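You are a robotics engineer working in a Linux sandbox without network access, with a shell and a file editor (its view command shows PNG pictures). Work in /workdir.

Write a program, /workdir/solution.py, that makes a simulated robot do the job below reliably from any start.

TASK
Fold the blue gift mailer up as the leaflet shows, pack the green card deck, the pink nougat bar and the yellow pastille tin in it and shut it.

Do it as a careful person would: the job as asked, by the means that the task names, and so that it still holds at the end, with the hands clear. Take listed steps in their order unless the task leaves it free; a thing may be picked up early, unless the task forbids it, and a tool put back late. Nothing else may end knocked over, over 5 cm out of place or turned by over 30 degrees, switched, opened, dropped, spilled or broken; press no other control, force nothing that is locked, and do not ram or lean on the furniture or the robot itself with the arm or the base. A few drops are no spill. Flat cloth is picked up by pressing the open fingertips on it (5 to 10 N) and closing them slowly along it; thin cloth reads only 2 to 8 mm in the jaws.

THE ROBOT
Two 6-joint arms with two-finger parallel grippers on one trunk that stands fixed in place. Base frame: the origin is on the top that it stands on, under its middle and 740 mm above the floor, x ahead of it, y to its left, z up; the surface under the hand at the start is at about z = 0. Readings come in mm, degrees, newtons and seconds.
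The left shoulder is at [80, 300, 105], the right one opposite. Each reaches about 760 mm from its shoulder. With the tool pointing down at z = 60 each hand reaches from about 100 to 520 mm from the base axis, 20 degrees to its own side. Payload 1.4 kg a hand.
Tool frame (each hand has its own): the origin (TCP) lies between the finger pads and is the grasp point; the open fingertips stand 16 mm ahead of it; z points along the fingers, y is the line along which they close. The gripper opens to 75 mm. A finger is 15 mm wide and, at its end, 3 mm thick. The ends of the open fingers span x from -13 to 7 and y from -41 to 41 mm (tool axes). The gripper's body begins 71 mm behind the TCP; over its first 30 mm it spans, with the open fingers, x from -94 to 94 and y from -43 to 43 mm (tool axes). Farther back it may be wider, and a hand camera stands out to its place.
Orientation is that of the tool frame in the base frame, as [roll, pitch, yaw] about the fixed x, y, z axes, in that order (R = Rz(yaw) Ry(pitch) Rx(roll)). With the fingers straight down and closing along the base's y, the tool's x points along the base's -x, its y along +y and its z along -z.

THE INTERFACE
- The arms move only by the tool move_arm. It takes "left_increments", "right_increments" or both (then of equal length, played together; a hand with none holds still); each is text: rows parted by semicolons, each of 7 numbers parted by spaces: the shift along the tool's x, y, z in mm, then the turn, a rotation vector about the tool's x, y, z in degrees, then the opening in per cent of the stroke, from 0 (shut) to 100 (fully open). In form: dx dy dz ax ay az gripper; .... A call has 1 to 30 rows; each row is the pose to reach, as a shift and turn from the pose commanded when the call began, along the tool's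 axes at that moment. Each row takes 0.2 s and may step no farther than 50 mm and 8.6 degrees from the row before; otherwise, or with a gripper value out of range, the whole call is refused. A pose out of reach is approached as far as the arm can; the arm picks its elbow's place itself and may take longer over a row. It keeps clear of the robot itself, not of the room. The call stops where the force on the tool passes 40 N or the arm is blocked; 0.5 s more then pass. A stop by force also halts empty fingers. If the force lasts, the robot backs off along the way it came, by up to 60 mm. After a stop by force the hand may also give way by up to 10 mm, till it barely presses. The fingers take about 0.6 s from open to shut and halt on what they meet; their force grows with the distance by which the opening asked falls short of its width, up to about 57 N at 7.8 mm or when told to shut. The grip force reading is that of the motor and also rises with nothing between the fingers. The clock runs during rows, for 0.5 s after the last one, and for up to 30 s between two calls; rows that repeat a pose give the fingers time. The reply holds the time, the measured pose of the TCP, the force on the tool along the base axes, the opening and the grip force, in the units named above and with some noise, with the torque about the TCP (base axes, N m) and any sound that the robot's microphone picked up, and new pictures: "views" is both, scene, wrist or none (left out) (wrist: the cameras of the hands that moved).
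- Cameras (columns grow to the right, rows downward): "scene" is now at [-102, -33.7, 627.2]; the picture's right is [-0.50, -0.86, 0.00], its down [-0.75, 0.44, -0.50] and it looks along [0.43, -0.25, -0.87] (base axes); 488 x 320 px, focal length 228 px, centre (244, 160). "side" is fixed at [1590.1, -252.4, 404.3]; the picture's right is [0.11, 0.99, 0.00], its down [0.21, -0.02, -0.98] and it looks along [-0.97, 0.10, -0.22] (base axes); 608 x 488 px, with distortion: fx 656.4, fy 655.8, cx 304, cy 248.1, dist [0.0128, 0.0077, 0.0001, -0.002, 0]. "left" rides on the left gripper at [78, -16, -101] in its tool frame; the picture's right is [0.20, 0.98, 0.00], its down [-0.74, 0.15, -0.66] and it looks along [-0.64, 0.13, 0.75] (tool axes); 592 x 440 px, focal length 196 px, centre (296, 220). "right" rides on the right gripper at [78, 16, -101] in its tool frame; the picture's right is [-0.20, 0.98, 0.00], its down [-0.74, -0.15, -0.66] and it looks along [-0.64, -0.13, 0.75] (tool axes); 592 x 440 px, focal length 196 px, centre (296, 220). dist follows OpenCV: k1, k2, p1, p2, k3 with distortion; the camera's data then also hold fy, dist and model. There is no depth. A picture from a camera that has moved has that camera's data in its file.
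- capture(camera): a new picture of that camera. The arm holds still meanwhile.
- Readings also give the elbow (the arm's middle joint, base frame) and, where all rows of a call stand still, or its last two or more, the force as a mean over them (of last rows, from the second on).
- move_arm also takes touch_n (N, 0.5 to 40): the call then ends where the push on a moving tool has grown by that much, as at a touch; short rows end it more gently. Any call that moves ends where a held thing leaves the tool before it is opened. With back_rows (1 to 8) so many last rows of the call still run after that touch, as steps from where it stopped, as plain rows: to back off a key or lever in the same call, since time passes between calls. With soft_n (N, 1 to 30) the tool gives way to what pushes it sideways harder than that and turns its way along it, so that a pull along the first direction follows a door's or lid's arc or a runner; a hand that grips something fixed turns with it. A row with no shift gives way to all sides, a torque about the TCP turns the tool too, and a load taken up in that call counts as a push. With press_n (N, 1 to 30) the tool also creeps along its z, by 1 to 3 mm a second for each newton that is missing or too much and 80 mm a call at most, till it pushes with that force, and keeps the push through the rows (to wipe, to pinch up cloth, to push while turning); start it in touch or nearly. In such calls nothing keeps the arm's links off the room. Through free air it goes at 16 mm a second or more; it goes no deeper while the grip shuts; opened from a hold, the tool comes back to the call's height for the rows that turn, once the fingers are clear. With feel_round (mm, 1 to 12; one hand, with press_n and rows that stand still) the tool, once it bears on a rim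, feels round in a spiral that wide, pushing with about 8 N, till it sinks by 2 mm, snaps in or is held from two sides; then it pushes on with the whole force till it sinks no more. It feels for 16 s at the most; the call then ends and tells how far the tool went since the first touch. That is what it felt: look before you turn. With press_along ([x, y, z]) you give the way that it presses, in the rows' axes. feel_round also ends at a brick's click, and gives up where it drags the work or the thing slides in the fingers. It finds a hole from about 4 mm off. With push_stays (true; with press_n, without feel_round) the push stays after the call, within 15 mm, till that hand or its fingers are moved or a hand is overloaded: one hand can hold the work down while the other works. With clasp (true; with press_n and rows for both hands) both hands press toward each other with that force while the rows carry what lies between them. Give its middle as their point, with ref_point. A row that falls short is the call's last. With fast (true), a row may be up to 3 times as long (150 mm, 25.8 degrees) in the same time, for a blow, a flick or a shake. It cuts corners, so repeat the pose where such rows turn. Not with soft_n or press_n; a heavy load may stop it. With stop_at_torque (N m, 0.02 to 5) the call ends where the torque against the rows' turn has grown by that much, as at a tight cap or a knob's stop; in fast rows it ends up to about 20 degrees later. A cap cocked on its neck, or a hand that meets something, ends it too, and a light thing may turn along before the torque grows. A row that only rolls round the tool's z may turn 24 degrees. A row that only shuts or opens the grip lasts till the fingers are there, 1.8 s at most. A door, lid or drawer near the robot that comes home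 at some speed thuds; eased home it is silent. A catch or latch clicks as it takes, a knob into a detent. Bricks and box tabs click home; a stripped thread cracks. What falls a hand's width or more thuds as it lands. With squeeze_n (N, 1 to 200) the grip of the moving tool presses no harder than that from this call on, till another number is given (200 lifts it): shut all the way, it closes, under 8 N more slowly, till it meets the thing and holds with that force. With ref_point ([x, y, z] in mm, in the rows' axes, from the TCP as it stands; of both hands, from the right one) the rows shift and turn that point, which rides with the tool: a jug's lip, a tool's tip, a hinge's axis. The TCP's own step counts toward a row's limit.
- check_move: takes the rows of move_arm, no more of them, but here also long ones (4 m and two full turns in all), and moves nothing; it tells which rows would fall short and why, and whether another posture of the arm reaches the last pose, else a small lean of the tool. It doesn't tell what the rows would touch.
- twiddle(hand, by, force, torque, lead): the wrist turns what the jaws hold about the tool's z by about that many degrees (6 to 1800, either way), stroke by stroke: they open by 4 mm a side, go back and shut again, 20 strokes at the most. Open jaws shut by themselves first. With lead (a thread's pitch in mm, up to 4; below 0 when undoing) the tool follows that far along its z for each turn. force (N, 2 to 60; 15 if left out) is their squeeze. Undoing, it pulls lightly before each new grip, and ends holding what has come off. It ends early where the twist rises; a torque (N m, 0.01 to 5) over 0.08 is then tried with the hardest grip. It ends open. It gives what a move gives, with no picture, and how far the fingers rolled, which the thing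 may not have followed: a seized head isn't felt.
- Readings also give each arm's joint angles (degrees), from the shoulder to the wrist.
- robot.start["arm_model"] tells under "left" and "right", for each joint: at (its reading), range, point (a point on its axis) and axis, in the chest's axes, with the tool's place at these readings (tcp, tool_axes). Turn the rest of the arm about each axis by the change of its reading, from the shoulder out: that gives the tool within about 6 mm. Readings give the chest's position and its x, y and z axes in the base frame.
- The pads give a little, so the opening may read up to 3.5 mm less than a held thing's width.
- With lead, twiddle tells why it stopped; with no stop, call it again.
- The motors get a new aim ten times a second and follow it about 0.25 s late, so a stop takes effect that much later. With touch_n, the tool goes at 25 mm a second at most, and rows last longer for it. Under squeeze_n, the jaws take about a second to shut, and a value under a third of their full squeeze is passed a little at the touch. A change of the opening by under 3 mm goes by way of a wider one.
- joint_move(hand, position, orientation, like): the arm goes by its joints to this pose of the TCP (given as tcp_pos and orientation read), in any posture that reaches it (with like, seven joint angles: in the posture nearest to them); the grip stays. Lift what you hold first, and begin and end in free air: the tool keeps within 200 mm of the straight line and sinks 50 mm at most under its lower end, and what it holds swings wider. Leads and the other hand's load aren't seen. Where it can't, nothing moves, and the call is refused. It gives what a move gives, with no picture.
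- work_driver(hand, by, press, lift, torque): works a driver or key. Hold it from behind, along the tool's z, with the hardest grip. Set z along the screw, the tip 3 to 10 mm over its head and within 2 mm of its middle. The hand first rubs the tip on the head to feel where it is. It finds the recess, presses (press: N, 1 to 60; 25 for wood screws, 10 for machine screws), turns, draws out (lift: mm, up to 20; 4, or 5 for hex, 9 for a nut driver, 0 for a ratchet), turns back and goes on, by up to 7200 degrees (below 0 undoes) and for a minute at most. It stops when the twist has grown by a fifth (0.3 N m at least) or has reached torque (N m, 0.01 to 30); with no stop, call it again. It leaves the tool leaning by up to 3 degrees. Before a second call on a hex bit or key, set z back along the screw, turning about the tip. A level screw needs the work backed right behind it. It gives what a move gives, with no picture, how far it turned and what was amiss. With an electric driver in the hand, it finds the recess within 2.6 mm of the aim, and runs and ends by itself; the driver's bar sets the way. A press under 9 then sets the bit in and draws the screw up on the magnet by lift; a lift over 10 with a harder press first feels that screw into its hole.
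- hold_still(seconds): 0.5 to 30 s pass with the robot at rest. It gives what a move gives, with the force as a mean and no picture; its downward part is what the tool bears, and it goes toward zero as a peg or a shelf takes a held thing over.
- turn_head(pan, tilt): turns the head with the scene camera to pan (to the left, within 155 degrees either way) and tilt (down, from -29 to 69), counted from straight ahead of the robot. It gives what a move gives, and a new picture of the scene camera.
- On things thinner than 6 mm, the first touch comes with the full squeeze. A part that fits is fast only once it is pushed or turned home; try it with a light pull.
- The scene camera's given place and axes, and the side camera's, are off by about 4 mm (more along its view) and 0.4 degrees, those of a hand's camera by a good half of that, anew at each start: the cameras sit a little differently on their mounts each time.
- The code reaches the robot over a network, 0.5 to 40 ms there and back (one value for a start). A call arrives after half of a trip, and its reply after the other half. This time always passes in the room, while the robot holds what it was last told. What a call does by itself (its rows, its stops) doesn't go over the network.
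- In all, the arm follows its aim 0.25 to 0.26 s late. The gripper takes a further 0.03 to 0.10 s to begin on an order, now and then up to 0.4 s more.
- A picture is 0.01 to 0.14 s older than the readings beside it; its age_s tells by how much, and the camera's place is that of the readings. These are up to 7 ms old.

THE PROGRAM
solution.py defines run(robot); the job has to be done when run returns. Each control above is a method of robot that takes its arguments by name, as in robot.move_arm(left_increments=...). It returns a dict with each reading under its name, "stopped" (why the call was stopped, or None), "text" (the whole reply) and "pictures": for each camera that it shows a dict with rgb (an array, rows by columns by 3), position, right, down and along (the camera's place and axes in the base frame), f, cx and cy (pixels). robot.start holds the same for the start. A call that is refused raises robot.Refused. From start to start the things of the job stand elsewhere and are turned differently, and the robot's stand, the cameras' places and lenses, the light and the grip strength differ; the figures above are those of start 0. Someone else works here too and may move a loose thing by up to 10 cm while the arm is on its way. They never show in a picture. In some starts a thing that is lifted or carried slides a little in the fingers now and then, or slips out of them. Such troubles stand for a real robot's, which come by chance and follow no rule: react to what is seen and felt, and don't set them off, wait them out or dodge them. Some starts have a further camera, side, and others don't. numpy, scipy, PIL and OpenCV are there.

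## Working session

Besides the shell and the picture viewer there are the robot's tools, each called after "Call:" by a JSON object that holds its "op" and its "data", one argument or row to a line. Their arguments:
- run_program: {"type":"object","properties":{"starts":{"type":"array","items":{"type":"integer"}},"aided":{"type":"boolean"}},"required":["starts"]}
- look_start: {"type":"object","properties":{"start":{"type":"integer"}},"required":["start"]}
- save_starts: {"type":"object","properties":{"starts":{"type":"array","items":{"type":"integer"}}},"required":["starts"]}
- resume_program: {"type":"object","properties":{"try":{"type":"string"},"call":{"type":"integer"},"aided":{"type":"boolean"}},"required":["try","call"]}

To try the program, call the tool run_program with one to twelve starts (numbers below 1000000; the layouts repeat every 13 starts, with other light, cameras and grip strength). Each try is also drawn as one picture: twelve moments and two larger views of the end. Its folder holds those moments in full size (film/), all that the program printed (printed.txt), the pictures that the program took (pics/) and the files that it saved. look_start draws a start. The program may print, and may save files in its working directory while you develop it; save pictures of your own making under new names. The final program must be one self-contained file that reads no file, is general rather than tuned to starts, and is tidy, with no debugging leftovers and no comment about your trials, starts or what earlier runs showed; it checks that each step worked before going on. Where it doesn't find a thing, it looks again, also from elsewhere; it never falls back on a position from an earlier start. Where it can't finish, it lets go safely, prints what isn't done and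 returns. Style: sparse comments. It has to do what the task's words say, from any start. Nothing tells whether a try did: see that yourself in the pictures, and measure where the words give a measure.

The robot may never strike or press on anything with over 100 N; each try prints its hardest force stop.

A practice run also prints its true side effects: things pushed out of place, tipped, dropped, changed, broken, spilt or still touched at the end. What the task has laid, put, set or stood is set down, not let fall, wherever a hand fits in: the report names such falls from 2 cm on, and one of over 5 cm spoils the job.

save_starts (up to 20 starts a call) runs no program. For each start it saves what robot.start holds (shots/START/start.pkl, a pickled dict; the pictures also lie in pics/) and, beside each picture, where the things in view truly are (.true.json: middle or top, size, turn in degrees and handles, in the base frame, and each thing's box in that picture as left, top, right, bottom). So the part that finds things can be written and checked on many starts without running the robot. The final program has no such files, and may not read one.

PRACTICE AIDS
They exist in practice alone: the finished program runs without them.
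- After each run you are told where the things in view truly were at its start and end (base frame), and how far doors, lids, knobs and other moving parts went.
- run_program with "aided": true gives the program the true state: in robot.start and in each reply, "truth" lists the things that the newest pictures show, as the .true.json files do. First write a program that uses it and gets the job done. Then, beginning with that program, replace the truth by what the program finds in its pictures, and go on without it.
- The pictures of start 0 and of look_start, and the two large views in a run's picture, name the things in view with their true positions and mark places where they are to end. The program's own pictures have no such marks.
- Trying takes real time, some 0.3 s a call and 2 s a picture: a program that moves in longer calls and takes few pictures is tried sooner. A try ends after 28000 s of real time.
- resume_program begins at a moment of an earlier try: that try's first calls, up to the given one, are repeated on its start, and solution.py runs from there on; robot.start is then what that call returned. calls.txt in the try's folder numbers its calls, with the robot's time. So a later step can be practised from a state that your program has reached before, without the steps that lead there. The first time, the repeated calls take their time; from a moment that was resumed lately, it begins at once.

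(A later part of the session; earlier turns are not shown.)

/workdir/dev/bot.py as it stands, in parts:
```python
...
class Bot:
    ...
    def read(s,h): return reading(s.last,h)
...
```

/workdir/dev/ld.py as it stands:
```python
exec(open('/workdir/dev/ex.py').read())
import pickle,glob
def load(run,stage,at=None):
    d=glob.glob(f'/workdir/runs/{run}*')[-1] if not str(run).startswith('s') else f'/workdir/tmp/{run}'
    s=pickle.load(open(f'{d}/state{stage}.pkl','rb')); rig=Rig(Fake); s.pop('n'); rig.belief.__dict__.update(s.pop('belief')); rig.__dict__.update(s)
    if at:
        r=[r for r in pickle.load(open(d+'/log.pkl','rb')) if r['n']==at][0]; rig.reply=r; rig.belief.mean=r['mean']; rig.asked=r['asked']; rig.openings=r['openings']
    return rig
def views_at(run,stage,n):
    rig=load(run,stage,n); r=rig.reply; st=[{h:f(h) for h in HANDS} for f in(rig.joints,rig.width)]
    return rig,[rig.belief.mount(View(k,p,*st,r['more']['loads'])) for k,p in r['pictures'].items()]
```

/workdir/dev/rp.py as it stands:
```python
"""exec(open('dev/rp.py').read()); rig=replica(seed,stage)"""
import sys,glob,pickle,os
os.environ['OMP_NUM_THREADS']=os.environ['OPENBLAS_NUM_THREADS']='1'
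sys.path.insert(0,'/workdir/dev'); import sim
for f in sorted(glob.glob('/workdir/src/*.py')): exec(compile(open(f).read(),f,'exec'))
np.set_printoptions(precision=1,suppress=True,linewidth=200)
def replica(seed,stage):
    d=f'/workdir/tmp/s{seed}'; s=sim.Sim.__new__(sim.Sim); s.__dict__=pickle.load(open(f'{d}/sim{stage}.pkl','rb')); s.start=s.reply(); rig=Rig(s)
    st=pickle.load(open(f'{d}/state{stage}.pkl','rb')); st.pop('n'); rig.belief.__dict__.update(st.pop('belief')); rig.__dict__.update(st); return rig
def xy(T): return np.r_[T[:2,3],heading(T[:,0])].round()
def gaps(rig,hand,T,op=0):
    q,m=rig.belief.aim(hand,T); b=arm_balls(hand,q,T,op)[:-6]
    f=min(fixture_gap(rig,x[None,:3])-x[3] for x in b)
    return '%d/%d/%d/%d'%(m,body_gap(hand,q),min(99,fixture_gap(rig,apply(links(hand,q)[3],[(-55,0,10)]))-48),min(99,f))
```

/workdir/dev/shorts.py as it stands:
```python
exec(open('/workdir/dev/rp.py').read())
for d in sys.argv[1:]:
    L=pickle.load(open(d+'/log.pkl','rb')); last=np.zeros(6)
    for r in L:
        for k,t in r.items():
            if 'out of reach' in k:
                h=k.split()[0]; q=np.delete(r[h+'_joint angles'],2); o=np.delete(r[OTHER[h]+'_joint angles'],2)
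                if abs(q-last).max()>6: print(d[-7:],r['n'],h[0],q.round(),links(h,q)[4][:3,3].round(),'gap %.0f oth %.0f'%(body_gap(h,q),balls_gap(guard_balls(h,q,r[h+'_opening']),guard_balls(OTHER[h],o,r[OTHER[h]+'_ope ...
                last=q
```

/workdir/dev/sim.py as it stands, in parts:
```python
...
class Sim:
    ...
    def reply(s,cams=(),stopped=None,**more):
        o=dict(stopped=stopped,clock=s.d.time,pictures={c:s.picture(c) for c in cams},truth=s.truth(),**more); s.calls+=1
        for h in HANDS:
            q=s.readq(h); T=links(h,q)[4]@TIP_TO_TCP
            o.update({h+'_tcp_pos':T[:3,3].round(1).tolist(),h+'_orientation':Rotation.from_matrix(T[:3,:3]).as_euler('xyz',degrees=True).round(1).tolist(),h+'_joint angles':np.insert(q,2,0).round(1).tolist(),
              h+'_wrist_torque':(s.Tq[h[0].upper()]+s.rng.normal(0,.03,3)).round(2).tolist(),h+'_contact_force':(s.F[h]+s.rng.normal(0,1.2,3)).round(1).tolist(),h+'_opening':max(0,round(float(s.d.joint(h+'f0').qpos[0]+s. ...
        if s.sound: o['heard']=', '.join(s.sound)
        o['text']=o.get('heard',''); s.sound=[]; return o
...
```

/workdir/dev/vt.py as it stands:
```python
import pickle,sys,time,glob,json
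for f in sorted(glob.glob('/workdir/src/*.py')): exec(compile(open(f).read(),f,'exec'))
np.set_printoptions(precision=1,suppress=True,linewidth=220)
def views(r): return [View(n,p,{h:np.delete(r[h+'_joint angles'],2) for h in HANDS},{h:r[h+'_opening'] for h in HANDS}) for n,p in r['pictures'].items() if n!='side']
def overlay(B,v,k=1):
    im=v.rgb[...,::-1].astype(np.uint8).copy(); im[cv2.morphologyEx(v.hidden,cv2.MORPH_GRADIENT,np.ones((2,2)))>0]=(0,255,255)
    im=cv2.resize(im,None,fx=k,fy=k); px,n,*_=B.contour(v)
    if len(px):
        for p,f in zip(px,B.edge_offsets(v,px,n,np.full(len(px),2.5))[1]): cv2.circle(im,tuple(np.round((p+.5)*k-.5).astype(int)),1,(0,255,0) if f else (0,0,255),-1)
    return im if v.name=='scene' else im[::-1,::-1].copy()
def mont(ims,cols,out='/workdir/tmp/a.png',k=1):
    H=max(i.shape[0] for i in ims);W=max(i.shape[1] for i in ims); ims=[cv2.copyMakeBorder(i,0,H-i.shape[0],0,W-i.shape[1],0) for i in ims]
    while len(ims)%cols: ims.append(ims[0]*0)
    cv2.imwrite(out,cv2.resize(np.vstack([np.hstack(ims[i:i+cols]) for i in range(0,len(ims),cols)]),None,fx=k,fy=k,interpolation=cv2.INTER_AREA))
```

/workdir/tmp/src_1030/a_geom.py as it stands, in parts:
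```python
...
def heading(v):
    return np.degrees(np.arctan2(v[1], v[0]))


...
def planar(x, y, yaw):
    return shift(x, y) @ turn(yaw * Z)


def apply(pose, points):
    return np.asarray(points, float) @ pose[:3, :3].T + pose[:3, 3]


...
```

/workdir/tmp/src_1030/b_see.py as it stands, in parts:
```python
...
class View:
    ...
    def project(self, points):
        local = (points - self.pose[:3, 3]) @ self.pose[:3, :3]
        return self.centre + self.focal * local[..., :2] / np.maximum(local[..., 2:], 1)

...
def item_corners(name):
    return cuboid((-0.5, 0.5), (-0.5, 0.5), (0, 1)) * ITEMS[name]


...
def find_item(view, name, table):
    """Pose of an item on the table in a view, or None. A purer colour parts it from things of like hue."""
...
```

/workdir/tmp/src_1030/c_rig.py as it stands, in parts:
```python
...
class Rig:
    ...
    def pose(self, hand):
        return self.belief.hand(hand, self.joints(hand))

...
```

View /workdir/tmp/a.png

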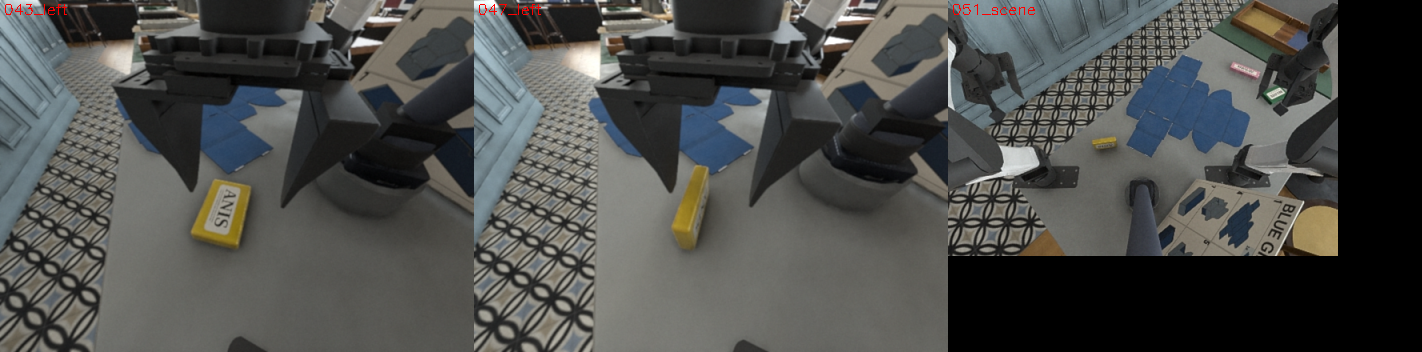

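```bash
cd /workdir && cat dev/ex.py; cat > tmp/t.py <<'E'
exec(open('/workdir/dev/ld.py').read())
rig,vs=views_at('081_start39',1,36); v=vs[0]
name='yellow pastille tin'
p=find_item(v,name,rig.table); print(p[:3,3],heading(p[:,0]))
print(rig.pose('left').round(2), rig.reply['pictures']['left'].get('age_s'))
im=v.rgb[...,::-1].astype(np.uint8).copy()
for q,c in((p,(0,255,0)),(planar(178,119,97),(0,0,255)),(planar(129,108,101),(255,0,0))):
    cv2.polylines(im,[cv2.convexHull(np.int32(v.project(apply(q,item_corners(name)))))],True,c)
cv2.imwrite('tmp/a.png',im)
L=pickle.load(open('runs/081_start39/log.pkl','rb'))
for r in L[33:38]: print(r['n'],r['clock'],r['text'][:0],[t for t in r['truth'] if 'tin' in t['name']])
E
rm -f tmp/a.png; python tmp/t.py; sed -n 38,48p runs/081_start39/calls.txt | cut -c1-150
```

```text
exec(open('/workdir/dev/vt.py').read())
class Fake: start={**{h+'_joint angles':np.insert(REST,2,0) for h in HANDS},**{h+'_opening':0 for h in HANDS}}
def mkrig(leaf=None):
    r=Rig(Fake)
    r.belief.hand=lambda h,q,e=None: links(h,q)[4]; r.belief.aim=solve
    if leaf:
        import pickle; P,h=pickle.load(open('/workdir/dev/leaf4.pkl','rb')); r.fixtures.append((shift(leaf[0]-290,leaf[1]-4)@P,h))
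    return r
def chart(title,f,xs=range(180,301,40),ys=range(-140,201,20)):
    print(title); print('   ',*['%3d'%(y/10) for y in ys])
    for x in xs: print(x,*['%3s'%(lambda e:'.' if e<3 else int(min(e,99)))(f(x,y)) for y in ys])
from scipy.spatial import ConvexHull
np.set_printoptions(precision=1,suppress=True,linewidth=200)
DENSE={n:(lambda e:np.vstack([e.mean(0)+(e-e.mean(0))*f for f in (1,.85,.7,.55,.4,.25,.1)]))(SAMPLES[OWNERS==k]) for k,n in enumerate(PANELS)}
_H={}
def hands_gap(a,b): return (norm(apply(a,BULK[:,:3])[:,None]-apply(b,BULK[:,:3]),axis=2)-BULK[:,3]-BULK[:,3:]).min()
def gaps(hand,pose,angles,opening=0,lim=10):
    """pose in box frame"""
    if (hand,opening) not in _H: _H[hand,opening]=[ConvexHull(s).equations for s in hand_shapes(hand,opening)]
    P=fold(angles,inv(pose)); o={}
    for n,e in DENSE.items():
        p=apply(P[n],e)
        for part,E in zip(('fin','heel','fin','heel','palm','wrist','cam','brk'),_H[hand,opening]):
            g=(p@E[:,:3].T+E[:,3]).max(1).min()-1.5; k=part+'-'+''.join(w[0] for w in n.split()) if ' ' in n else part+'-'+n
            if g<min(lim,o.get(k,99)): o[k]=int(round(g))
    return o
[147.8 113.5   0. ] 98.87819389110706
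[[ -0.2   1.   -0.  129.9]
 [  1.    0.2  -0.  119.1]
 [ -0.   -0.   -1.   61.1]
 [  0.    0.    0.    1. ]] 0.107
34 112.7  [{'name': 'yellow pastille tin', 'centre': [129.0, 108.0, 8.0], 'size': [75.0, 50.0, 16.0], 'yaw': 101.0, 'tilt': 0, 'foot_top_z': [0.0, 16.0]}]
35 116.3  [{'name': 'yellow pastille tin', 'centre': [178.0, 119.0, 8.0], 'size': [75.0, 50.0, 16.0], 'yaw': 97.0, 'tilt': 0, 'foot_top_z': [0.0, 16.0]}]
36 116.3  [{'name': 'yellow pastille tin', 'centre': [178.0, 119.0, 8.0], 'size': [75.0, 50.0, 16.0], 'yaw': 97.0, 'tilt': 0, 'foot_top_z': [0.0, 16.0]}]
37 122.5  [{'name': 'yellow pastille tin', 'centre': [164.0, 121.0, 25.0], 'size': [75.0, 50.0, 16.0], 'yaw': 99.0, 'tilt': 90, 'foot_top_z': [0.0, 50.0]}]
38 123.8  [{'name': 'yellow pastille tin', 'centre': [164.0, 121.0, 25.0], 'size': [75.0, 50.0, 16.0], 'yaw': 99.0, 'tilt': 90, 'foot_top_z': [0.0, 50.0]}]
38 123.8 s move_arm
39 123.8 s capture
40 128.0 s move_arm
41 129.2 s move_arm
42 129.2 s capture
43 129.5 s capture
44 130.0 s capture
45 132.3 s move_arm
46 134.1 s move_arm
47 134.1 s capture
48 134.5 s capture
```

View /workdir/tmp/a.png

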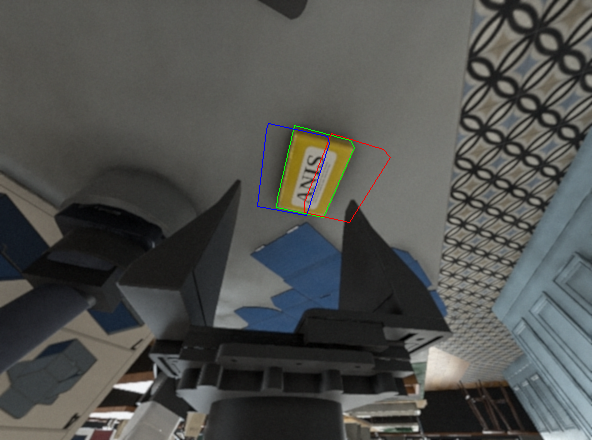

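```bash
cd /workdir && cat src/f_sides.py src/h_run.py
```

```text
# ---------------------------------------------------------------- ears and side walls

EAR_PLACES = {"back": (228, 55, -96), "front": (228, 40, -92)}
SIDE_PLACE = (250, 28, -85)
# A right hand's azimuth, lean and spin at the start, in the middle and at the end of folding each ear.
EAR_ATTITUDES = {"back": ((180, 66, 250), (139, 53, 255), (119, 49, 256)),
                 "front": ((150, 34, 240), (145, 28, 226), (140, 22, 211))}
EAR_BENDS = {"back": 171, "front": 165}
EAR_LEAST = 62
SPREAD = 58
TIPPING = 56
LEANING = 84
SIDE_CREASES = ("outer", "top", "inner")
SPRUNG = (82, 43, 75)
# The right hand astride a rolled wall, so deep that its palm bears on the wall's top.
ASTRIDE = tool((90, 17, 15), 180, 0, -90) @ turn(-34 * Y)
TIPPING_GRIPS = [tool((30, -54, 51), 180, lean, 180) for lean in (0, 10)]


def own(hand, angles):
    """The angles of the mailer as the right hand would meet them in this hand's place."""
    return {name.replace(hand, "@").replace(OTHER[hand], "left").replace("@", "right"): angle
            for name, angle in angles.items()}


def sided(side, place):
    return np.array(place if side == "right" else (place[0], -place[1], -180 - place[2]))


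def place_near(rig, usual, ease, enough=15):
    regions = [(usual - reach, usual + reach) for reach in np.array([(25, 35, 10), (45, 80, 20), (80, 170, 35)])]
    return best_place(rig, rig.belief.angles, PANELS["base"][3], regions,
                      lambda box: way_length(box, planar(*usual)) / 20, ease, enough)


def work_place(rig, hand, usual, poses, later_ease=lambda box: np.inf):
    """A pose of the mailer near the usual one at which a hand reaches its poses, and the other hand's grip on it."""
    def ease(box, grip):
        least = min(grip_ease(rig, holder, boxes, belief.angles["front"], [grip])[0] + slack
                    for boxes, slack in (([box], 0), ([belief.box, blend(belief.box, box, 0.5)], 25)))
        held = belief.aim(holder, on_wall(holder, box, belief.angles["front"], grip))[0]
        return min(least, later_ease(box), rig.ease(hand, poses(box), rig.room(hand, 0, rig.fixtures, held, -30)))

    def best_grip(box):
        return rig.best(SIDE_GRIPS, lambda grip: ease(box, grip))

    belief, holder = rig.belief, OTHER[hand]
    place = place_near(rig, sided(hand, usual), lambda box: best_grip(box)[0])
    return place, best_grip(place)[1:]


def on_ear(hand, wall, angles, angle):
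    """The hand's pose in the mailer's frame that holds an ear at this angle."""
    attitude = tool((0, 0, 0), *[np.interp(angle, (0, 80, 168), values) for values in zip(*EAR_ATTITUDES[wall])])
    ear, spot = f"right {wall} ear", (126, 86 if wall == "back" else -88)
    return mirrored(hand, against([ear], {**own(hand, angles), ear: angle}, spot, attitude))


def fold_ear(rig, hand, wall):
    """One hand sweeps an ear inwards while the other holds the front wall."""
    belief, ear = rig.belief, f"{hand} {wall} ear"

    def pose(angle):
        return belief.box @ on_ear(hand, wall, belief.angles, angle)

    start = belief.angles[ear] - 18
    course = [on_ear(hand, wall, belief.angles, angle) @ shift(z=-back)
              for angle, back in ((start, 25), (start, 0), (15, 0), (62, 25), (115, 0), (EAR_BENDS[wall], 0))]
    place, grips = work_place(rig, hand, EAR_PLACES[wall], lambda box: box @ course)
    rig.travel(hand, REST)
    bring(rig, OTHER[hand], place, grips=grips)
    rig.travel(hand, pose(start) @ shift(z=-25), 0)
    check(rig, hand, moved=1)
    with contextlib.suppress(Trouble):
        rig.go(hand, *[Step(pose(angle), speed=80) for angle in np.linspace(start, EAR_BENDS[wall], 9)], Step(wait=3))
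    rig.go(hand, *[Step(pose(angle)) for angle in (140, 115, 90, 62)], Step(pose(62) @ shift(z=-25)))
    for crease in (wall, f"{hand} wing"):
        belief.expect(crease, belief.angles[crease], 5)
    gauge(rig, ear, (0, 110), hand, "scene")


def fold_ears(rig, hand):
    for wall in EAR_BENDS:
        if rig.belief.angles[f"{hand} {wall} ear"] < EAR_LEAST:
            fold_ear(rig, hand, wall)
    let_go(rig, OTHER[hand])


def at_side(hand, box, tip, lean, tilt, opening):
    """The step that brings a hand's inner fingertip to this place beside the mailer."""
    azimuth = 180 + np.interp(tip[0], (110, 190), (0, 9 - SIGN[hand] * heading(box[:, 1])))
    pose = tool(tip, azimuth, lean, -90) @ turn(-tilt * Y) @ shift(y=-opening / 2)
    return Step(box @ mirrored(hand, pose), opening, 70)


def lifting(angle, out=0):
    """The right hand bearing the side wall's three panels at this angle; it opens as they come up."""
    x, _, z = apply(turn(-angle * Y, 93 * X), (216 + out, 0, -2))
    return (x, -17, z), *(np.interp(angle, (20, 50, 80), values) for values in ((56, 60, 65), (5, 5, 16), (0, 0, 72)))


def rolling(angle):
    """The right hand turning the inner wall over the top by this angle while it backs the outer wall."""
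    radius = np.interp(angle, (25, 110, 180), (52, 57, 52))
    x, z = 88 - radius * sin(angle) + 3 * cos(angle), 77 + radius * cos(angle) + 3 * sin(angle)
    across = 94 - x, max(z - 58, np.interp(angle, (110, 150), (10, 0)))
    y, tilt = (np.interp(angle, (30, 75, 135, 165), values) for values in ((-17, -17, 17, 17), (23, 33, 40, 35)))
    return (x, y, z), heading(across), tilt, norm(across)


def over_ears(back, tilt, ear=91):
    """The open right hand with a finger across the top of each ear; a tilt lifts the front finger off."""
    spot = apply(fold({"back": back, "right back ear": ear})["right back ear"], (111, 124.5, PIVOT))
    return turn(-tilt * X, spot) @ tool(spot, 180, 66, 180) @ turn(16 * X) @ shift(-5, SPREAD / 2 + 1.5, 11)


def bear_evenly(rig, hand):
    """Presses and rolls the bracing hand until its front finger bears as much as the other."""
    axis = rig.belief.box[:3, 0]
    for _ in range(12):
        if rig.pose(hand)[2, 3] < over_ears(90, 0)[2, 3] - 14:
            raise Trouble(f"the {hand} hand slipped off the ears")
        if rig.force(hand)[2] < 6:
            rig.go(hand, Step(rig.pushing(hand, rig.goal(hand), -3 * Z)))
        elif rig.reply[hand + "_wrist_torque"] @ axis > 0.02:
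            rig.go(hand, Step(shift(z=-0.4) @ turn(axis, rig.pose(hand)[:3, 3]) @ rig.goal(hand)))
        else:
            return


def brace_walls(rig, hand):
    """Holds the front and back walls upright by two ears. Else the other ears do not fit into the side wall."""
    belief, other = rig.belief, OTHER[hand]

    def pose(*state):
        return belief.box @ mirrored(hand, over_ears(*state))

    def pressed(force, *state):
        return Step(rig.pushing(hand, pose(*state), -force * Z - belief.box[:3, 1]), speed=50)

    rig.go(other, holding(rig, other)(belief.box, 90))
    belief.expect("front", 90, 2)
    rig.travel(hand, shift(z=25) @ pose(max(85, belief.angles["back"] + 15), 7), SPREAD)
    check(rig, hand, other, moved=1)
    states = np.linspace((belief.angles["back"], 7, belief.angles[f"{hand} back ear"]), (93, 7, 98), 5)
    rig.go(hand, Step(shift(z=8) @ pose(*states[0])), Step(pose(*states[0])), *[pressed(7, *state) for state in states])
    rig.go(hand, pressed(13, 93, 6, 98))
    bear_evenly(rig, hand)
    let_go(rig, other)
    check(rig, hand, other, "scene", moved=2, spans=[span("front", 66, 94), span("back", 50, 94)])
    if min(belief.angles["front"], belief.angles["back"]) < 81:
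        raise Trouble("the front and back walls do not stand upright")


def tipped(side, angle):
    return turn(SIGN[side] * angle * Y, SIGN[side] * 93 * X)


def tip_over(rig, hand):
    """Tips the mailer onto a flat side wall, which then stands high enough for a finger to get under it."""
    belief, tilts = rig.belief, [tipped(hand, angle) for angle in np.linspace(0, TIPPING, 7)]
    shape = rim_points(belief.angles)
    sweep = np.vstack([apply(tilt, shape[shape[:, 2] > 20]) for tilt in tilts[2::2]])

    def ease(box):
        return min(fixture_gap(rig, apply(box, sweep)),
                   grip_ease(rig, hand, box @ tilts[::2], belief.angles["front"], TIPPING_GRIPS)[0])

    rig.travel(OTHER[hand], REST)
    place = place_near(rig, sided(hand, SIDE_PLACE), ease, 25)
    hold = bring(rig, hand, place, place @ tilts[::2], TIPPING_GRIPS)
    steps = [hold(belief.box @ tilt) for tilt in tilts]
    rig.go(hand, *steps, Step(wait=3), *steps[::-1])
    let_go(rig, hand)
    if gauge(rig, f"{hand} outer", (0, 60), hand, "scene") < 10:
        raise Trouble(f"the {hand} wall did not come up")


def locked(rig, side):
    """Whether both tabs of a side wall have clicked home. The right wall comes first."""
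    return rig.clicks >= (2 if side == "right" else 4)


def side_place(rig, hand):
    def bracing_ease(box):
        brace = rig.pushing(OTHER[hand], box @ mirrored(OTHER[hand], over_ears(93, 0)), -13 * Z - 2 * box[:3, 1])
        return min(grip_ease(rig, hand, [box], rig.belief.angles["front"], SIDE_GRIPS[:1])[0],
                   rig.ease(OTHER[hand], [brace]) + 10)

    course = lifting(18, 45), lifting(18), lifting(50), *map(rolling, (25, 110, 180))
    return work_place(rig, hand, SIDE_PLACE, lambda box: [at_side(hand, box, *c).goal for c in course],
                      lambda box: np.inf if locked(rig, OTHER[hand]) else bracing_ease(box))


def raise_side(rig, hand):
    other = OTHER[hand]
    if rig.belief.angles[f"{hand} outer"] < 10:
        tip_over(rig, hand)
    place, grips = side_place(rig, hand)
    if locked(rig, other):
        rig.travel(hand, REST)
        bring(rig, other, place, grips=grips)
    else:
        bring(rig, hand, place, grips=SIDE_GRIPS[:1])
        brace_walls(rig, other)


def expect_side(belief, side, angles, spread):
    for crease, angle in zip(SIDE_CREASES, angles):
        belief.expect(f"{side} {crease}", angle, spread)


def roll_side(rig, hand):
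    """Stands a side wall up and folds its top over the ears, which then keep the front and back nearly upright."""
    belief, other = rig.belief, OTHER[hand]
    bracing, under = not locked(rig, other), max(4, belief.angles[f"{hand} outer"] - 9)
    rig.travel(hand, at_side(hand, belief.box, *lifting(under, 45)).goal, 0)
    for place in [*map(lifting, np.linspace(under, 90, 8)), *map(rolling, (30, 45, 60, 75))]:
        if bracing:
            bear_evenly(rig, other)
        rig.go(hand, at_side(hand, belief.box, *place), squeeze_n=20)
    expect_side(belief, hand, (90, 64, 11), 4)
    if bracing:
        lifted = shift(z=12) @ rig.pose(other)
        rig.go(other, Step(lifted, speed=40), Step(lifted @ shift(-30, 0, -40)))
        for wall in EAR_BENDS:
            belief.expect(wall, LEANING - 1, 1)


def pinch(rig, hand, *steps):
    """Squeezes a rolled wall during these steps and eases off again. Returns how thin the wall became."""
    with contextlib.suppress(Trouble):
        rig.go(hand, Step(opening=0, wait=1), *steps, squeeze_n=20)
    width = rig.width(hand)
    with contextlib.suppress(Trouble):
        rig.go(hand, Step(opening=width + 4.5, wait=0.4))
    return width


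def seat_tabs(rig, hand):
    """Presses a rolled wall down with the palm while pinches lead its tabs into their slots."""
    box = rig.belief.box
    pose = box @ shift((inv(box) @ rig.pose(hand))[0, 3] - 90 * SIGN[hand]) @ mirrored(hand, ASTRIDE)
    rig.go(hand, Step(shift(z=7) @ pose, speed=40))
    idle = rig.force(hand)[2]
    for depth in range(-2, 11, 3):
        rig.go(hand, Step(rig.pushing(hand, shift(z=-depth) @ pose, -6 * Z), speed=40))
        if rig.force(hand)[2] > idle + 6:
            break
    push = 6
    for force in (12, 18, 23, 27, 29, 29):
        pose[2, 3] = rig.pose(hand)[2, 3]
        push = min(force + 4, push + force - rig.force(hand)[2])
        pinch(rig, hand, Step(rig.pushing(hand, pose, -push * Z), speed=15))
    rig.go(hand, Step(shift(z=3) @ rig.pose(hand), speed=40))


def lock_side(rig, hand):
    belief, other = rig.belief, OTHER[hand]
    hold = take_front(rig, other, [], SIDE_GRIPS)
    steps = [at_side(hand, belief.box, *rolling(angle)) for angle in range(60, 181, 15)]
    if norm((rig.pose(hand) - steps[1].goal)[:3, 3]) > 60:
        rig.travel(hand, shift(*belief.box[:3, :3] @ (20 * SIGN[hand], 0, 25)) @ steps[0].goal, steps[0].opening)
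        rig.go(hand, Step(shift(z=-25) @ rig.goal(hand)), steps[0])
    rig.go(hand, *steps[1:], squeeze_n=20)
    # Two leaning walls would prop the top up with their ears.
    rig.go(other, hold(belief.box, 91))
    any(pinch(rig, hand) < 10.5 for _ in range(5))
    seat_tabs(rig, hand)
    rig.go(other, hold(belief.box, LEANING))
    rig.go(hand, Step(opening=30, wait=0.6), Step(rig.pose(hand) @ shift(z=-85)))
    let_go(rig, other)
    belief.expect("front", LEANING, 1)
    belief.expect("back", LEANING, 2)
    expect_side(belief, hand, *(((90, 90, 90), 0.3) if locked(rig, hand) else (SPRUNG, 5)))
    check(rig, "scene", *HANDS, moved=3)


def side_spans(side):
    states = [(outer, top, top // 6) for outer in range(0, 91, 5) for top in (0, 15, 30, 45)]
    creases = [f"{side} {crease}" for crease in SIDE_CREASES]
    return [span("back", 60, 92), [dict(zip(creases, state)) for state in (*states, SPRUNG, (90, 90, 90))]]


def fold_side(rig, hand):
    if locked(rig, hand):
        expect_side(rig.belief, hand, (90, 90, 90), 0.3)
        return
    if rig.belief.angles[f"{hand} inner"] < 40:
        raise_side(rig, hand)
        roll_side(rig, hand)
    lock_side(rig, hand)
    if not locked(rig, hand):
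        raise Trouble(f"the tabs of the {hand} wall did not click")


# ---------------------------------------------------------------- the job

# A stage is done when its creases have their least angles. Its spans tell how a mishap may leave them.
Stage = namedtuple("Stage", "name work least spans", defaults=({}, ()))
WINGS = [f"{side} wing" for side in HANDS]
ATTEMPTS = 5


def ears_stage(side):
    ears = [f"{side} {wall} ear" for wall in EAR_BENDS]
    return Stage(f"fold the {side} ears in", lambda rig: fold_ears(rig, side), dict.fromkeys(ears, EAR_LEAST),
                 [span(ear, 0, 110) for ear in ears])


STAGES = [Stage("find the mailer", survey),
          Stage("fold the front wall up", raise_front, {"front": 55}, [span("front", 0, 100)]),
          Stage("lift the lid", lift_lid, {"back": 35}, [span("back", 0, 100)]),
          Stage("fold the back wall up", bend_back, {"back": 62}, [span("back", 0, 100)]),
          *map(ears_stage, HANDS),
          *[Stage(f"fold the {side} wall", lambda rig, side=side: fold_side(rig, side), {}, side_spans(side))
            for side in HANDS[::-1]],
          Stage("set the mailer between the hands", move_to_packing),
          *[Stage(f"pack the {name}", lambda rig, name=name: pack(rig, name)) for name in ITEMS],
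          Stage("fold the tuck", fold_tuck, {"tuck": 45}, [span("tuck", 0, 100)]),
          Stage("fold the wings", fold_wings, dict.fromkeys(WINGS, 25), [span(wing, 0, 80) for wing in WINGS]),
          Stage("lead the wings in", lower_lid, {"lid": 16, **dict.fromkeys(WINGS, 75)}, [lid_span((50, 88))]),
          Stage("shut the lid", shut_lid, {"lid": 85}, [lid_span()]),
          Stage("take the hands away", Rig.rest)]


def back_off(rig, hand):
    """Loosens a hand's grip on the mailer and draws the hand out of whatever it is close to."""
    if hand in rig.loads and not holds(rig, hand, rig.loads[hand]):
        del rig.loads[hand]
    pose, width = rig.pose(hand), rig.width(hand)
    opening = 0 if hand in rig.loads or width < 1.2 else min(STROKE, width + 15)
    room = rig.room(hand, max(width, opening))
    ends = [shift(z=up) @ pose @ shift(z=-back)
            for back, up in ((0, 0), (45, 0), (80, 0), (35, 35), (0, 45), (60, 60), (0, 90), (15, 15))]
    _, end = rig.best(ends, lambda end: rig.ease(hand, [end], room))
    rig.go(hand, Step(pose, opening, wait=0.4), Step(end, speed=60))


def withdraw(rig):
    """Frees the hands, a gripping one last, and takes them to rest."""
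    for hand in sorted(HANDS, key=lambda hand: grips_card(rig, hand)):
        with contextlib.suppress(Trouble):
            back_off(rig, hand)
    rig.rest()


def recover(rig, stage):
    """Sets down what the hands hold and measures the mailer afresh."""
    withdraw(rig)
    for hand, name in list(rig.loads.items()):
        outline = apply(rig.belief.box, rim_points(rig.belief.angles))
        park(rig, hand, parking_places(rig, name, rig.pose(hand), [*rig.work_areas, outline]))
        rig.rest()
    if rig.table is not None:
        check(rig, "scene", *HANDS, moved=8, spans=stage.spans)


def carry_out(rig, stage):
    """Works at a stage until it is done. Returns None, or what went wrong in the last attempt."""
    def lacking():
        return [crease for crease, least in stage.least.items() if rig.belief.angles[crease] < least]

    mishap, upset = None, False
    for attempt in range(ATTEMPTS + 1):
        try:
            if upset:
                recover(rig, stage)
            if stage.least and not lacking():
                return None
            if attempt < ATTEMPTS:
                stage.work(rig)
                if not lacking():
                    return None
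                mishap, upset = f"the {lacking()[0]} does not stay folded", False
        except (Trouble, rig.robot.Refused) as trouble:
            mishap, upset = str(trouble), True
    return mishap


def run(robot):
    rig = Rig(robot)
    for index, stage in enumerate(STAGES):
        if mishap := carry_out(rig, stage):
            with contextlib.suppress(Trouble, robot.Refused):
                withdraw(rig)
            print(f"Stopped because {mishap}. Not done: " + "; ".join(stage.name for stage in STAGES[index:]))
            return
```

```bash
cd /workdir && sed -n '/== done 4/,$p' runs/081_start41/out.txt | cut -c1-200 | head -40; python dev/shorts.py runs/081_start41 | head -8
```

```text
== done 4 call 163 t343 cpu3
== 5 fold the right ears in
> fold_ears right call 163 t343
 > fold_ear right back call 163 t343
  near [284. 209.   0. -75.] 20s ease 16
  m 164 t368 r d[-1  1  0] F[ 0  0 -1] o33.8 | 225 -42 2 -88 0
  > bring left [284. 209.   0. -75.] call 164 t368
   m 165 t372 l d[1 1 1] F[1 0 1] o34.0 | 225 -42 2 -88 0
   fit 166 l 0.92 box [228.2 -39.5 -88.6] err [ 3.2  2.5 -0.6] z2 t0 F 79/76 B 59/60 lfe 100/95 lbe 88/87
   m 167 t376 l d[1 0 2] F[1 0 2] o2.8 | 224 -42 2 -88 0
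   !! 168 left  row 6 (row 6: meet the robot's body; short by 13.0 mm and 1.0 degrees)
   m 168 t378 l d[ -56 -153    2] F[ 0 -1  1] o2.8 | 214 37 2 -86 0 F78
   !! 169 left  row 1 (row 1: meet the robot's body; short by 4.0 mm and 1.0 degrees)
   m 169 t378 l d[ -56 -153    1] F[ 0 -1  1] o2.8 | 214 38 2 -86 0
   !! 170 left  row 2 (row 2: meet the robot's body; short by 5.0 mm and 0.0 degrees)
   m 170 t379 l d[ -56 -153    1] F[ 0 -2  0] o2.8 | 214 38 2 -86 0
   !! 171 left  row 2 (row 2: meet the robot's body; short by 4.0 mm and 0.0 degrees)
   m 171 t380 l d[ -56 -153    1] F[-1 -1  1] o2.8 | 214 38 2 -86 0
   !! 172 left  row 1 (row 1: meet the robot's body; short by 3.0 mm and 0.0 degrees)
   m 172 t381 l d[ -56 -153    1] F[ 0 -1 -1] o2.8 | 214 38 2 -86 0
   !! 173 left  row 2 (row 2: meet the robot's body; short by 5.0 mm and 1.0 degrees)
   m 173 t382 l d[ -56 -152    1] F[ 1 -2  0] o2.8 | 214 38 2 -86 0
RETRY ['fold_ears:1756', 'fold_ear:1742', 'bring:1593'] a move ended early: out of reach box [228.2 -39.5 -88.6] err [ 14.2 -77.5  -2.6] z2 t0 F 79/78 B 59/60 lfe 100/95 lbe 88/87
> recover  call 173 t382
 m 174 t383 r d[0 0 1] F[-2  1 -1] o48.8 | 214 38 2 -86 0
 !! 175 left  row 5 (row 5: meet the robot's body; short by 12.0 mm and 0.0 degrees)
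 m 175 t385 l d[ 14 -37 -93] F[ 0  0 -1] o17.8 | 214 38 2 -86 0
 !! 176 left  row 1 (row 1: meet the robot's body; short by 7.0 mm and 1.0 degrees)
 m 176 t386 l d[ 14 -37 -93] F[ 0  1 -1] o17.8 | 214 38 2 -86 0
 !! 177 left  row 1 (row 1: meet the robot's body; short by 3.0 mm and 1.0 degrees)
 m 177 t386 l d[ 14 -37 -93] F[ 0  0 -1] o17.8 | 214 38 2 -86 0
 !! 178 left  row 3 (row 3: meet the robot's body; short by 6.0 mm and 1.0 degrees)
 m 178 t388 l d[ 14 -37 -92] F[0 0 0] o17.8 | 214 38 2 -86 0
 !! 179 left  row 2 (row 2: meet the robot's body; short by 6.0 mm and 1.0 degrees)
 m 179 t388 l d[ 14 -37 -92] F[-1  0  0] o17.8 | 214 38 2 -86 0
 !! 180 left  row 1 (row 1: meet the robot's body; short by 3.0 mm and 1.0 degrees)
 m 180 t389 l d[ 14 -37 -92] F[0 1 0] o17.8 | 214 38 2 -86 0
 m 181 t394 l d[-2  3  0] F[-2 -1 -2] o17.8 | 282 73 26 -118 26
 m 183 t395 r d[0 0 2] F[0 0 0] o48.8 | 282 73 26 -118 26
 fit 186 slr 0.13 box [229.9 -39.1 -88.5] err [ -52.1 -112.1   29.5] z26 t26 F 79/78 B 59/60 lfe 100/95 lbe 88/87 rbe 104/0
start41 168 l [ 65. -38. 150.  32.  86. -23.] [157. 102.  41.] gap 13 oth 262 [-25. -20. 112.  72.  90.   0.] meet the robot's body; short by 13.0 mm 
```

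```bash
cd /workdir && sed -n '/== done 5/,$p' runs/081_start42/out.txt | cut -c1-170 | head -62; grep -n "def body_gap" -A22 src/a_geom.py; grep -n "^GUARD" -B2 -A22 src/a_geom.py
```

```text
== done 5 call 196 t417 cpu24
== 6 fold the right wall
> raise_side right call 196 t417
 > tip_over right call 196 t417
  m 197 t421 l d[-2  0  0] F[-2  0 -2] o33.7 | 232 34 2 -94 0
  near [223.  72.   0. -75.] 3s ease 25
  > bring right [223.  72.   0. -75.] .. ([ 30. -54.  51.   0.],[ 30. -54.  51.   0.]) call 197 t421
   m 198 t428 r d[ 0 -1 -1] F[-1 -3 -1] o34.0 | 232 34 2 -94 0
   fit 199 r 0.89 box [228.5  39.1 -92.6] err [-3.5  5.1  1.4] z2 t0 F 78/77 B 50/52 lfe 94/94 lbe 92/91 rfe 96/92 rbe 94/91
   m 200 t432 r d[ 2 -1 -2] F[ 0 -1  0] o2.6 | 231 35 2 -93 0
   m 201 t434 r d[ 1  0 -1] F[1 2 0] o2.6 | 225 68 2 -77 0
   fit 203 sr 0.95 box [222.1  72.3 -75.7] err [-2.9  4.3  1.3] z2 t0 F 78/77 B 50/53 lfe 94/94 lbe 92/91 rfe 96/92 rbe 94/91
  m 204 t441 r d[ 0 -1  0] F[0 1 0] o2.6 | 233 26 79 -75 56 ro56
  m 205 t446 r d[ 1 -1  1] F[ 0 -2  0] o2.6 | 223 68 3 -76 1 ro27
  m 206 t448 r d[ 1  0 -1] F[ 0  0 -2] o33.7 | 223 68 2 -76 0
  > gauge right outer (0,60) right scene call 206 t448
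   fit 208 rs 0.87 box [220.3  72.2 -75. ] err [-2.7  4.2  1. ] z2 t0 F 78/77 B 50/54 lfe 94/94 lbe 92/90 rfe 96/91 rbe 94/90 ro 27/27
  < gauge 27.2
 near [259.  79.   0. -93.] 31s ease 13
 > bring right [259.  79.   0. -93.] call 208 t448
  m 209 t480 r d[0 0 0] F[-2 -1 -2] o33.7 | 223 68 2 -76 0
  fit 210 r 0.75 box [220.8  71.5 -74.7] err [-2.2  3.5  1.3] z2 t0 F 78/77 B 51/54 lfe 93/94 lbe 92/90 rfe 96/91 rbe 94/90 rw 2/1 ro 27/27
  fit 211 rs 0.83 box [221.6  71.2 -74.9] err [-1.4  3.2  1.1] z2 t0 F 78/77 B 51/54 lfe 93/94 lbe 92/90 rfe 96/91 rbe 94/90 rw 2/1 ro 27/27
  m 212 t485 r d[ 0  0 -1] F[1 2 1] o2.6 | 223 67 2 -76 0
  m 213 t487 r d[-1 -1  1] F[-2 -2  0] o2.6 | 259 74 2 -93 1 B56
  fit 215 sr 0.80 box [257.2  78.9 -92.2] err [-1.8  4.9  0.8] z2 t1 F 78/77 B 51/56 lfe 93/94 lbe 92/90 rfe 96/91 rbe 94/90 rw 2/1 ro 26/27
 > brace_walls left call 215 t487
  m 216 t489 r d[1 0 0] F[-2 -1  0] o2.6 | 261 76 2 -93 0 F89
  m 217 t493 l d[-2  1  0] F[2 1 1] o57.7 | 261 76 2 -93 0
  fit 219 lr 0.57 box [258.6  79.8 -92.7] err [-2.4  3.8  0.3] z2 t0 F 89/89 B 51/56 lfe 93/94 lbe 92/90 rfe 96/91 rbe 94/90 rw 6/1 ro 26/26
  fit 220 lrs 0.66 box [259.1  80.3 -92.6] err [-1.9  4.3  0.4] z2 t0 F 88/89 B 51/56 lfe 93/94 lbe 92/90 rfe 96/91 rbe 94/90 rw 8/1 ro 26/26
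  fit 220 lrs 0.68 box [259.   80.4 -92.4] err [-2.   4.4  0.6] z2 t0 F 88/89 B 51/56 lfe 93/94 lbe 92/90 rfe 96/91 rbe 93/90 rw 8/1 ro 26/26
  fit 220 lrs 0.70 box [258.4  80.5 -92.3] err [-2.6  4.5  0.7] z2 t0 F 87/89 B 51/56 lfe 93/94 lbe 92/90 rfe 96/91 rbe 93/90 rw 8/1 ro 26/26
  m 221 t499 l d[10 -3 10] F[3 1 6] o57.7 | 260 75 2 -93 0 B92 lbe83
  m 222 t500 l d[ 14 -10  17] F[ 0  1 11] o57.7 | 260 75 2 -93 0
  m 223 t501 l d[ 14 -10  18] F[0 1 9] o57.7 | 260 75 2 -93 0 lbe85
  m 224 t502 l d[ 13 -10  18] F[1 0 9] o57.7 | 260 75 2 -93 0
  m 225 t503 l d[13 -9 19] F[3 0 9] o57.4 | 260 75 2 -93 0
  m 226 t505 r d[ 0 -1  0] F[0 0 0] o33.7 | 260 75 2 -93 0
  fit 229 lrs 0.87 box [258.9  80.6 -92.2] err [-1.1  5.6  0.8] z2 t0 F 90/89 B 92/92 lfe 93/94 lbe 92/84 rfe 96/91 rbe 94/90 rw 7/1 ro 26/26
> roll_side right call 229 t505
 m 230 t510 r d[0 0 0] F[0 0 1] o0.0 | 260 75 2 -93 0
 m 231 t512 r d[1 0 1] F[ 0 -1  1] o0.0 | 260 75 2 -93 0
 m 232 t513 r d[ 1  1 -1] F[-2  0  0] o0.0 | 260 75 2 -93 0 ro33
 m 233 t514 r d[ 0  1 -3] F[-2  1 -1] o0.0 | 260 75 2 -93 0 ro39 rt2 ri2
 m 234 t514 r d[ 1  1 -2] F[ 2 -1  0] o0.0 | 260 75 2 -93 0 ro46
 m 235 t515 r d[ 0  0 -1] F[ 1 -1  0] o21.5 | 260 75 2 -93 0 ro56 rt4
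 m 236 t516 r d[-1 -1 -2] F[ 2 -2  0] o45.9 | 260 75 6 -93 3 lfe99 lbe89 lo3 ro63
 m 237 t517 r d[-2 -1 -2] F[ 2 -2  0] o71.4 | 258 79 14 -95 8 lfe94 lbe101 lo8 ro68 rt-2 ri-3
 m 238 t518 l d[14 -7 17] F[2 0 9] o57.7 | 258 79 14 -95 8
 m 239 t519 l d[11 -8 16] F[ 1  0 10] o57.7 | 258 79 15 -95 8 F76 lbe97
 m 240 t520 r d[-2  0 -1] F[ 1 -3  0] o71.0 | 257 82 23 -96 13 lbe105 lo13 ro71 rt-6 ri-7
 m 241 t521 l d[11 -7 15] F[-2  0 10] o57.7 | 257 82 23 -96 13
 m 242 t522 l d[12 -7 15] F[-1  3 10] o57.7 | 257 82 23 -96 13 lfe88
 m 243 t522 l d[11 -7 16] F[-1  3  9] o57.7 | 257 82 23 -96 13 lfe84
 m 244 t523 l d[11 -6 15] F[1 1 8] o57.7 | 257 82 23 -96 13 lfe79 lbe99
 m 245 t524 r d[-1 -2 -3] F[ 0 -2 -1] o71.4 | 246 170 15 -92 7 F73 B64 lbe91 lo4 ro53 rt1 ri1
RETRY ['fold_side:1962', 'roll_side:1891', 'bear_evenly:1793'] the left hand slipped off the ears box [258.9  80.6 -92.2] err [ 12.9 -89.4  -0.2] z15 t7 F 90/73 B 92/64 l
> recover  call 245 t524
 m 246 t526 l d[-1  1  0] F[-1  0 -2] o72.5 | 217 208 17 -91 17 F71 B62 lfe83 lo1 ro47
 m 247 t528 r d[ 1 -1 -1] F[-1  1  1] o75.1 | 217 208 18 -91 18
 m 248 t531 l d[ 1 -1  1] F[-2  0 -2] o72.5 | 218 243 43 -98 50 F68 lfe78 ro37
146:def body_gap(hand, q):
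147-    """Clearance of the hand from its own arm and from the mast."""
148-    chain = links(hand, q)
149-    balls, sizes = np.vstack([apply(chain[4], BULK[:, :3]), apply(chain[3], 48 * X)]), np.r_[BULK[:, 3], 54]
150-    foot = shoulder(hand) * [1, 1, 0.1]
151-    bars = [(chain[0][:3, 3], chain[1][:3, 3], 36), (foot, shoulder(hand), 54), (foot - 100 * Y, foot + 100 * Y, 47), *MAST]
152-    wrist = np.array([chain[2][:3, 3], apply(chain[3], -63 * X)])
153-    return min(to_segment(wrist, *MAST[0][:2]).min() - 66,
154-               *[(to_segment(balls, a, b) - sizes - radius).min() for a, b, radius in bars])
155-
156-
157-def guard_balls(hand, q, opening):
158-    frames = np.array([shift(*shoulder(hand)[:2]), *links(hand, q)])[GUARD[:, 0]]
159-    places = GUARD[:, 1:4].astype(float)
160-    places[-4:, 1] += np.sign(places[-4:, 1]) * opening / 2
161-    return np.c_[np.einsum("nij,nj->ni", frames[:, :3, :3], places) + frames[:, :3, 3], GUARD[:, 4]]
162-
163-
164-def balls_gap(a, b):
165-    return (norm(a[:, None, :3] - b[:, :3], axis=2) - a[:, 3:] - b[:, 3]).min()
166-
167-
168-def hand_shapes(hand, opening):
101-                + [(x, s * y, -86, 32) for x, y in ((-75, 34), (-45, 48), (-10, 32)) for s in (1, -1)], float)
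102-# Link, place and radius of the spheres that the robot keeps off the other arm's; the last four are on the fingers.
103:GUARD = np.array([*[(0, 0, y, 26, 57) for y in (-67, 0, 67)], (0, 0, 0, 90, 56),
104-                  *[(1, 0, 0, z, 37) for z in range(0, 221, 44)], (2, -30, 0, 0, 78),
105-                  *[(2, -42, 0, z, 56) for z in range(30, 200, 55)], (3, 0, 0, 8, 48),
106-                  (4, -63, 0, 5, 39), (4, 28, 0, 7, 33), (5, 80, 0, -121, 24), (5, -47, 0, -162, 28),
107-                  *[(5, x, s * y, z, radius) for x, y, z, radius in ((-8, 37, -94, 16), (-89, 24, -78, 12), (-8, 1, -12, 14))
108-                    for s in (1, -1)]])
109-
110-
111-def shoulder(hand):
112-    return np.array([60.0, -300 * SIGN[hand], 105.1])
113-
114-
115-def links(hand, q):
116-    """Poses of the shoulder, elbow, forearm's end, wrist and fingertips."""
117-    s = SIGN[hand]
118-    chain = [shift(*shoulder(hand)) @ turn(s * q[0] * Z) @ shift(20) @ turn(q[1] * Y)]
119-    chain.append(chain[-1] @ shift(z=UPPER) @ turn(q[2] * Y))
120-    chain.append(chain[-1] @ shift(*FORE) @ turn(q[3] * Y))
121-    chain.append(chain[-1] @ shift(z=WRIST))
122-    chain.append(chain[-1] @ turn(s * (q[4] - 90) * X) @ turn(s * q[5] * Z) @ shift(*WRIST_TO_TIP))
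123-    return chain
124-
125-
```

```bash
cd /workdir && sed -n 84,101p src/a_geom.py; sed -n 168,185p src/a_geom.py; grep -n "stiff\|def __init__\|self.k\b\|kk\|yield" dev/sim.py | cut -c1-220; grep -n "brace_walls" -A22 runs/081_start49/out.txt | cut -c1-130 | head -40
```

```text
    share = np.clip((points - a) @ (b - a) / ((b - a) @ (b - a)), 0, 1)
    return norm(points - a - share[:, None] * (b - a), axis=1)


# ---------------------------------------------------------------- the arms

LOW = np.array([-148.0, -88, 2, -88, 2, -118])
HIGH = np.array([173.0, 118, 175, 88, 178, 118])
UPPER, FORE, WRIST = 264.0, np.array([-60.0, 0, 245]), 74.0
WRIST_TO_TIP = np.array([45.0, 0, 182.3])
TIP_TO_TCP = shift(-1, 0, -16)
STROKE = 75.0
MAST = [(30 * X, 600 * Z - 182 * X, 21), (0 * Z, 80 * Z, 36)]
# Sections of a finger: z, least x and thickness.
FINGER = [(0, -5, 1.5), (-16, -15, 3.5), (-27, -25, 5.5), (-56, -57, 16), (-70, -93, 21), (-80, -93, 21)]
# Spheres round the camera, the wrist and the housing, which the robot keeps off its own body.
BULK = np.array([(77, 0, -117, 38), (-45, 0, -180, 42)]
                + [(x, s * y, -86, 32) for x, y in ((-75, 34), (-45, 48), (-10, 32)) for s in (1, -1)], float)
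def hand_shapes(hand, opening):
    """Corners of the convex parts of a hand in its own frame."""
    shapes = []
    for s, sections in itertools.product((1, -1), (FINGER[:4], FINGER[3:])):
        shapes.append(np.vstack([cuboid((x, 5 - z / 40), (s * opening / 2, s * (opening / 2 + thick)), (z,))
                                 for z, x, thick in sections]))
    shapes.append(cuboid((-95, 7), (-43, 43), (-111, -80)))
    shapes.append(np.array([(32 * cos(a) - 45, 32 * sin(a), z) for a in range(0, 360, 45) for z in (-215, -111)]))
    shapes.append(cuboid((66, 100), (-20, 20), (-145, -110)) + 16 * SIGN[hand] * Y)
    shapes.append(cuboid((-20, 70), (-5, 5), (-140, -125)) + 10 * SIGN[hand] * Y)
    return shapes


def arm_shapes(hand, q):
    chain = links(hand, q)
    return [apply(chain[0], cuboid((-34, 34), (-36, 36), (-40, UPPER))),
            apply(chain[1], cuboid((-90, 34), (-42, 42), (-34, 60))),
            apply(chain[1], cuboid((-92, -28), (-34, 34), (0, 275))),
25:    def __init__(s,seed,err=1.,mu=1.2,mut=.5,soft=.09,keep=.57,jit=0):
100:        m.jnt_stiffness[s.cj]=k*s.wid*getattr(s,'stiff',1); m.qpos_spring[s.cq]=s.rest; m.dof_frictionloss[s.cd]=.002*s.wid
106:                for c in('outer','top','inner'): i=CREASES.index(f'{h} {c}'); m.jnt_stiffness[s.cj[i]]=3; m.qpos_spring[s.cq[i]]=np.pi/2
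246: > brace_walls left call 210 t474
247-  m 211 t475 r d[1 1 0] F[-1  0  0] o2.8 | 249 41 2 -89 0 F89 B60
248-  m 212 t480 l d[0 1 0] F[2 0 2] o57.7 | 249 41 2 -89 0
249-  fit 214 lr 0.62 box [252.2  38.4 -88.9] err [ 3.2 -2.6  0.1] z2 t0 F 90/89 B 56/60 lfe 98/95 lbe 88/86 rfe 96/97 rbe 94/91 r
250-  fit 215 lrs 0.68 box [252.5  39.9 -88.8] err [ 3.5 -1.1  0.2] z2 t0 F 90/89 B 56/60 lfe 98/95 lbe 88/86 rfe 96/97 rbe 95/91 
251-  fit 215 lrs 0.71 box [252.   39.7 -88.7] err [ 3.  -1.3  0.3] z2 t0 F 90/89 B 56/60 lfe 98/95 lbe 88/86 rfe 96/97 rbe 95/91 
252-  fit 215 lrs 0.72 box [251.8  40.1 -88.6] err [ 2.8 -0.9  0.4] z2 t0 F 90/89 B 56/60 lfe 98/95 lbe 88/86 rfe 96/97 rbe 95/91 
253-  m 216 t486 l d[14 -6 15] F[1 1 6] o57.7 | 249 41 2 -89 0 B92 L-2
254-  m 217 t487 l d[ 18 -11  23] F[ 2 -2  8] o57.7 | 249 41 2 -88 0
255-  m 218 t488 l d[ 18 -11  24] F[ 2 -1  8] o57.7 | 249 41 2 -88 0
256-  m 219 t489 l d[ 17 -12  24] F[ 0  0 10] o57.7 | 249 41 2 -88 0
257-  m 220 t489 l d[ 16 -11  24] F[ 3 -2  8] o57.7 | 248 41 2 -88 0
258-  m 221 t492 r d[ 0  0 -1] F[ 0  0 -2] o33.6 | 248 41 2 -88 0
259-  fit 224 lrs 0.85 box [250.6  39.8 -87.6] err [ 2.6 -1.2  0.4] z2 t0 F 82/89 B 91/92 lfe 98/96 lbe 88/87 rfe 96/97 rbe 95/91 
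260-> roll_side right call 224 t492
261- m 225 t496 r d[1 1 0] F[0 0 0] o0.0 | 248 41 2 -88 0
262- m 226 t497 l d[ 16 -12  25] F[ 4  1 10] o57.4 | 248 41 2 -88 0
263- m 227 t498 r d[ 0 -1 -1] F[ 2 -1  0] o0.0 | 248 41 2 -88 0
264- m 228 t499 r d[ 0  0 -2] F[ 0 -1 -1] o0.0 | 248 41 2 -88 0 ro30
265- m 229 t500 r d[ 0 -1 -2] F[-1  0 -1] o0.0 | 248 41 2 -88 0 ro37 rt2 ri2
266- m 230 t501 r d[ 0 -1 -2] F[ 2 -2  0] o0.0 | 248 41 2 -88 0 ro45
267- m 231 t503 r d[ 0 -1 -2] F[ 1 -2  0] o21.0 | 248 41 2 -88 0 ro55 rt4 ri3
268- m 232 t504 r d[ 0  0 -1] F[ 1 -3  1] o45.8 | 248 41 2 -88 0 ro66
```

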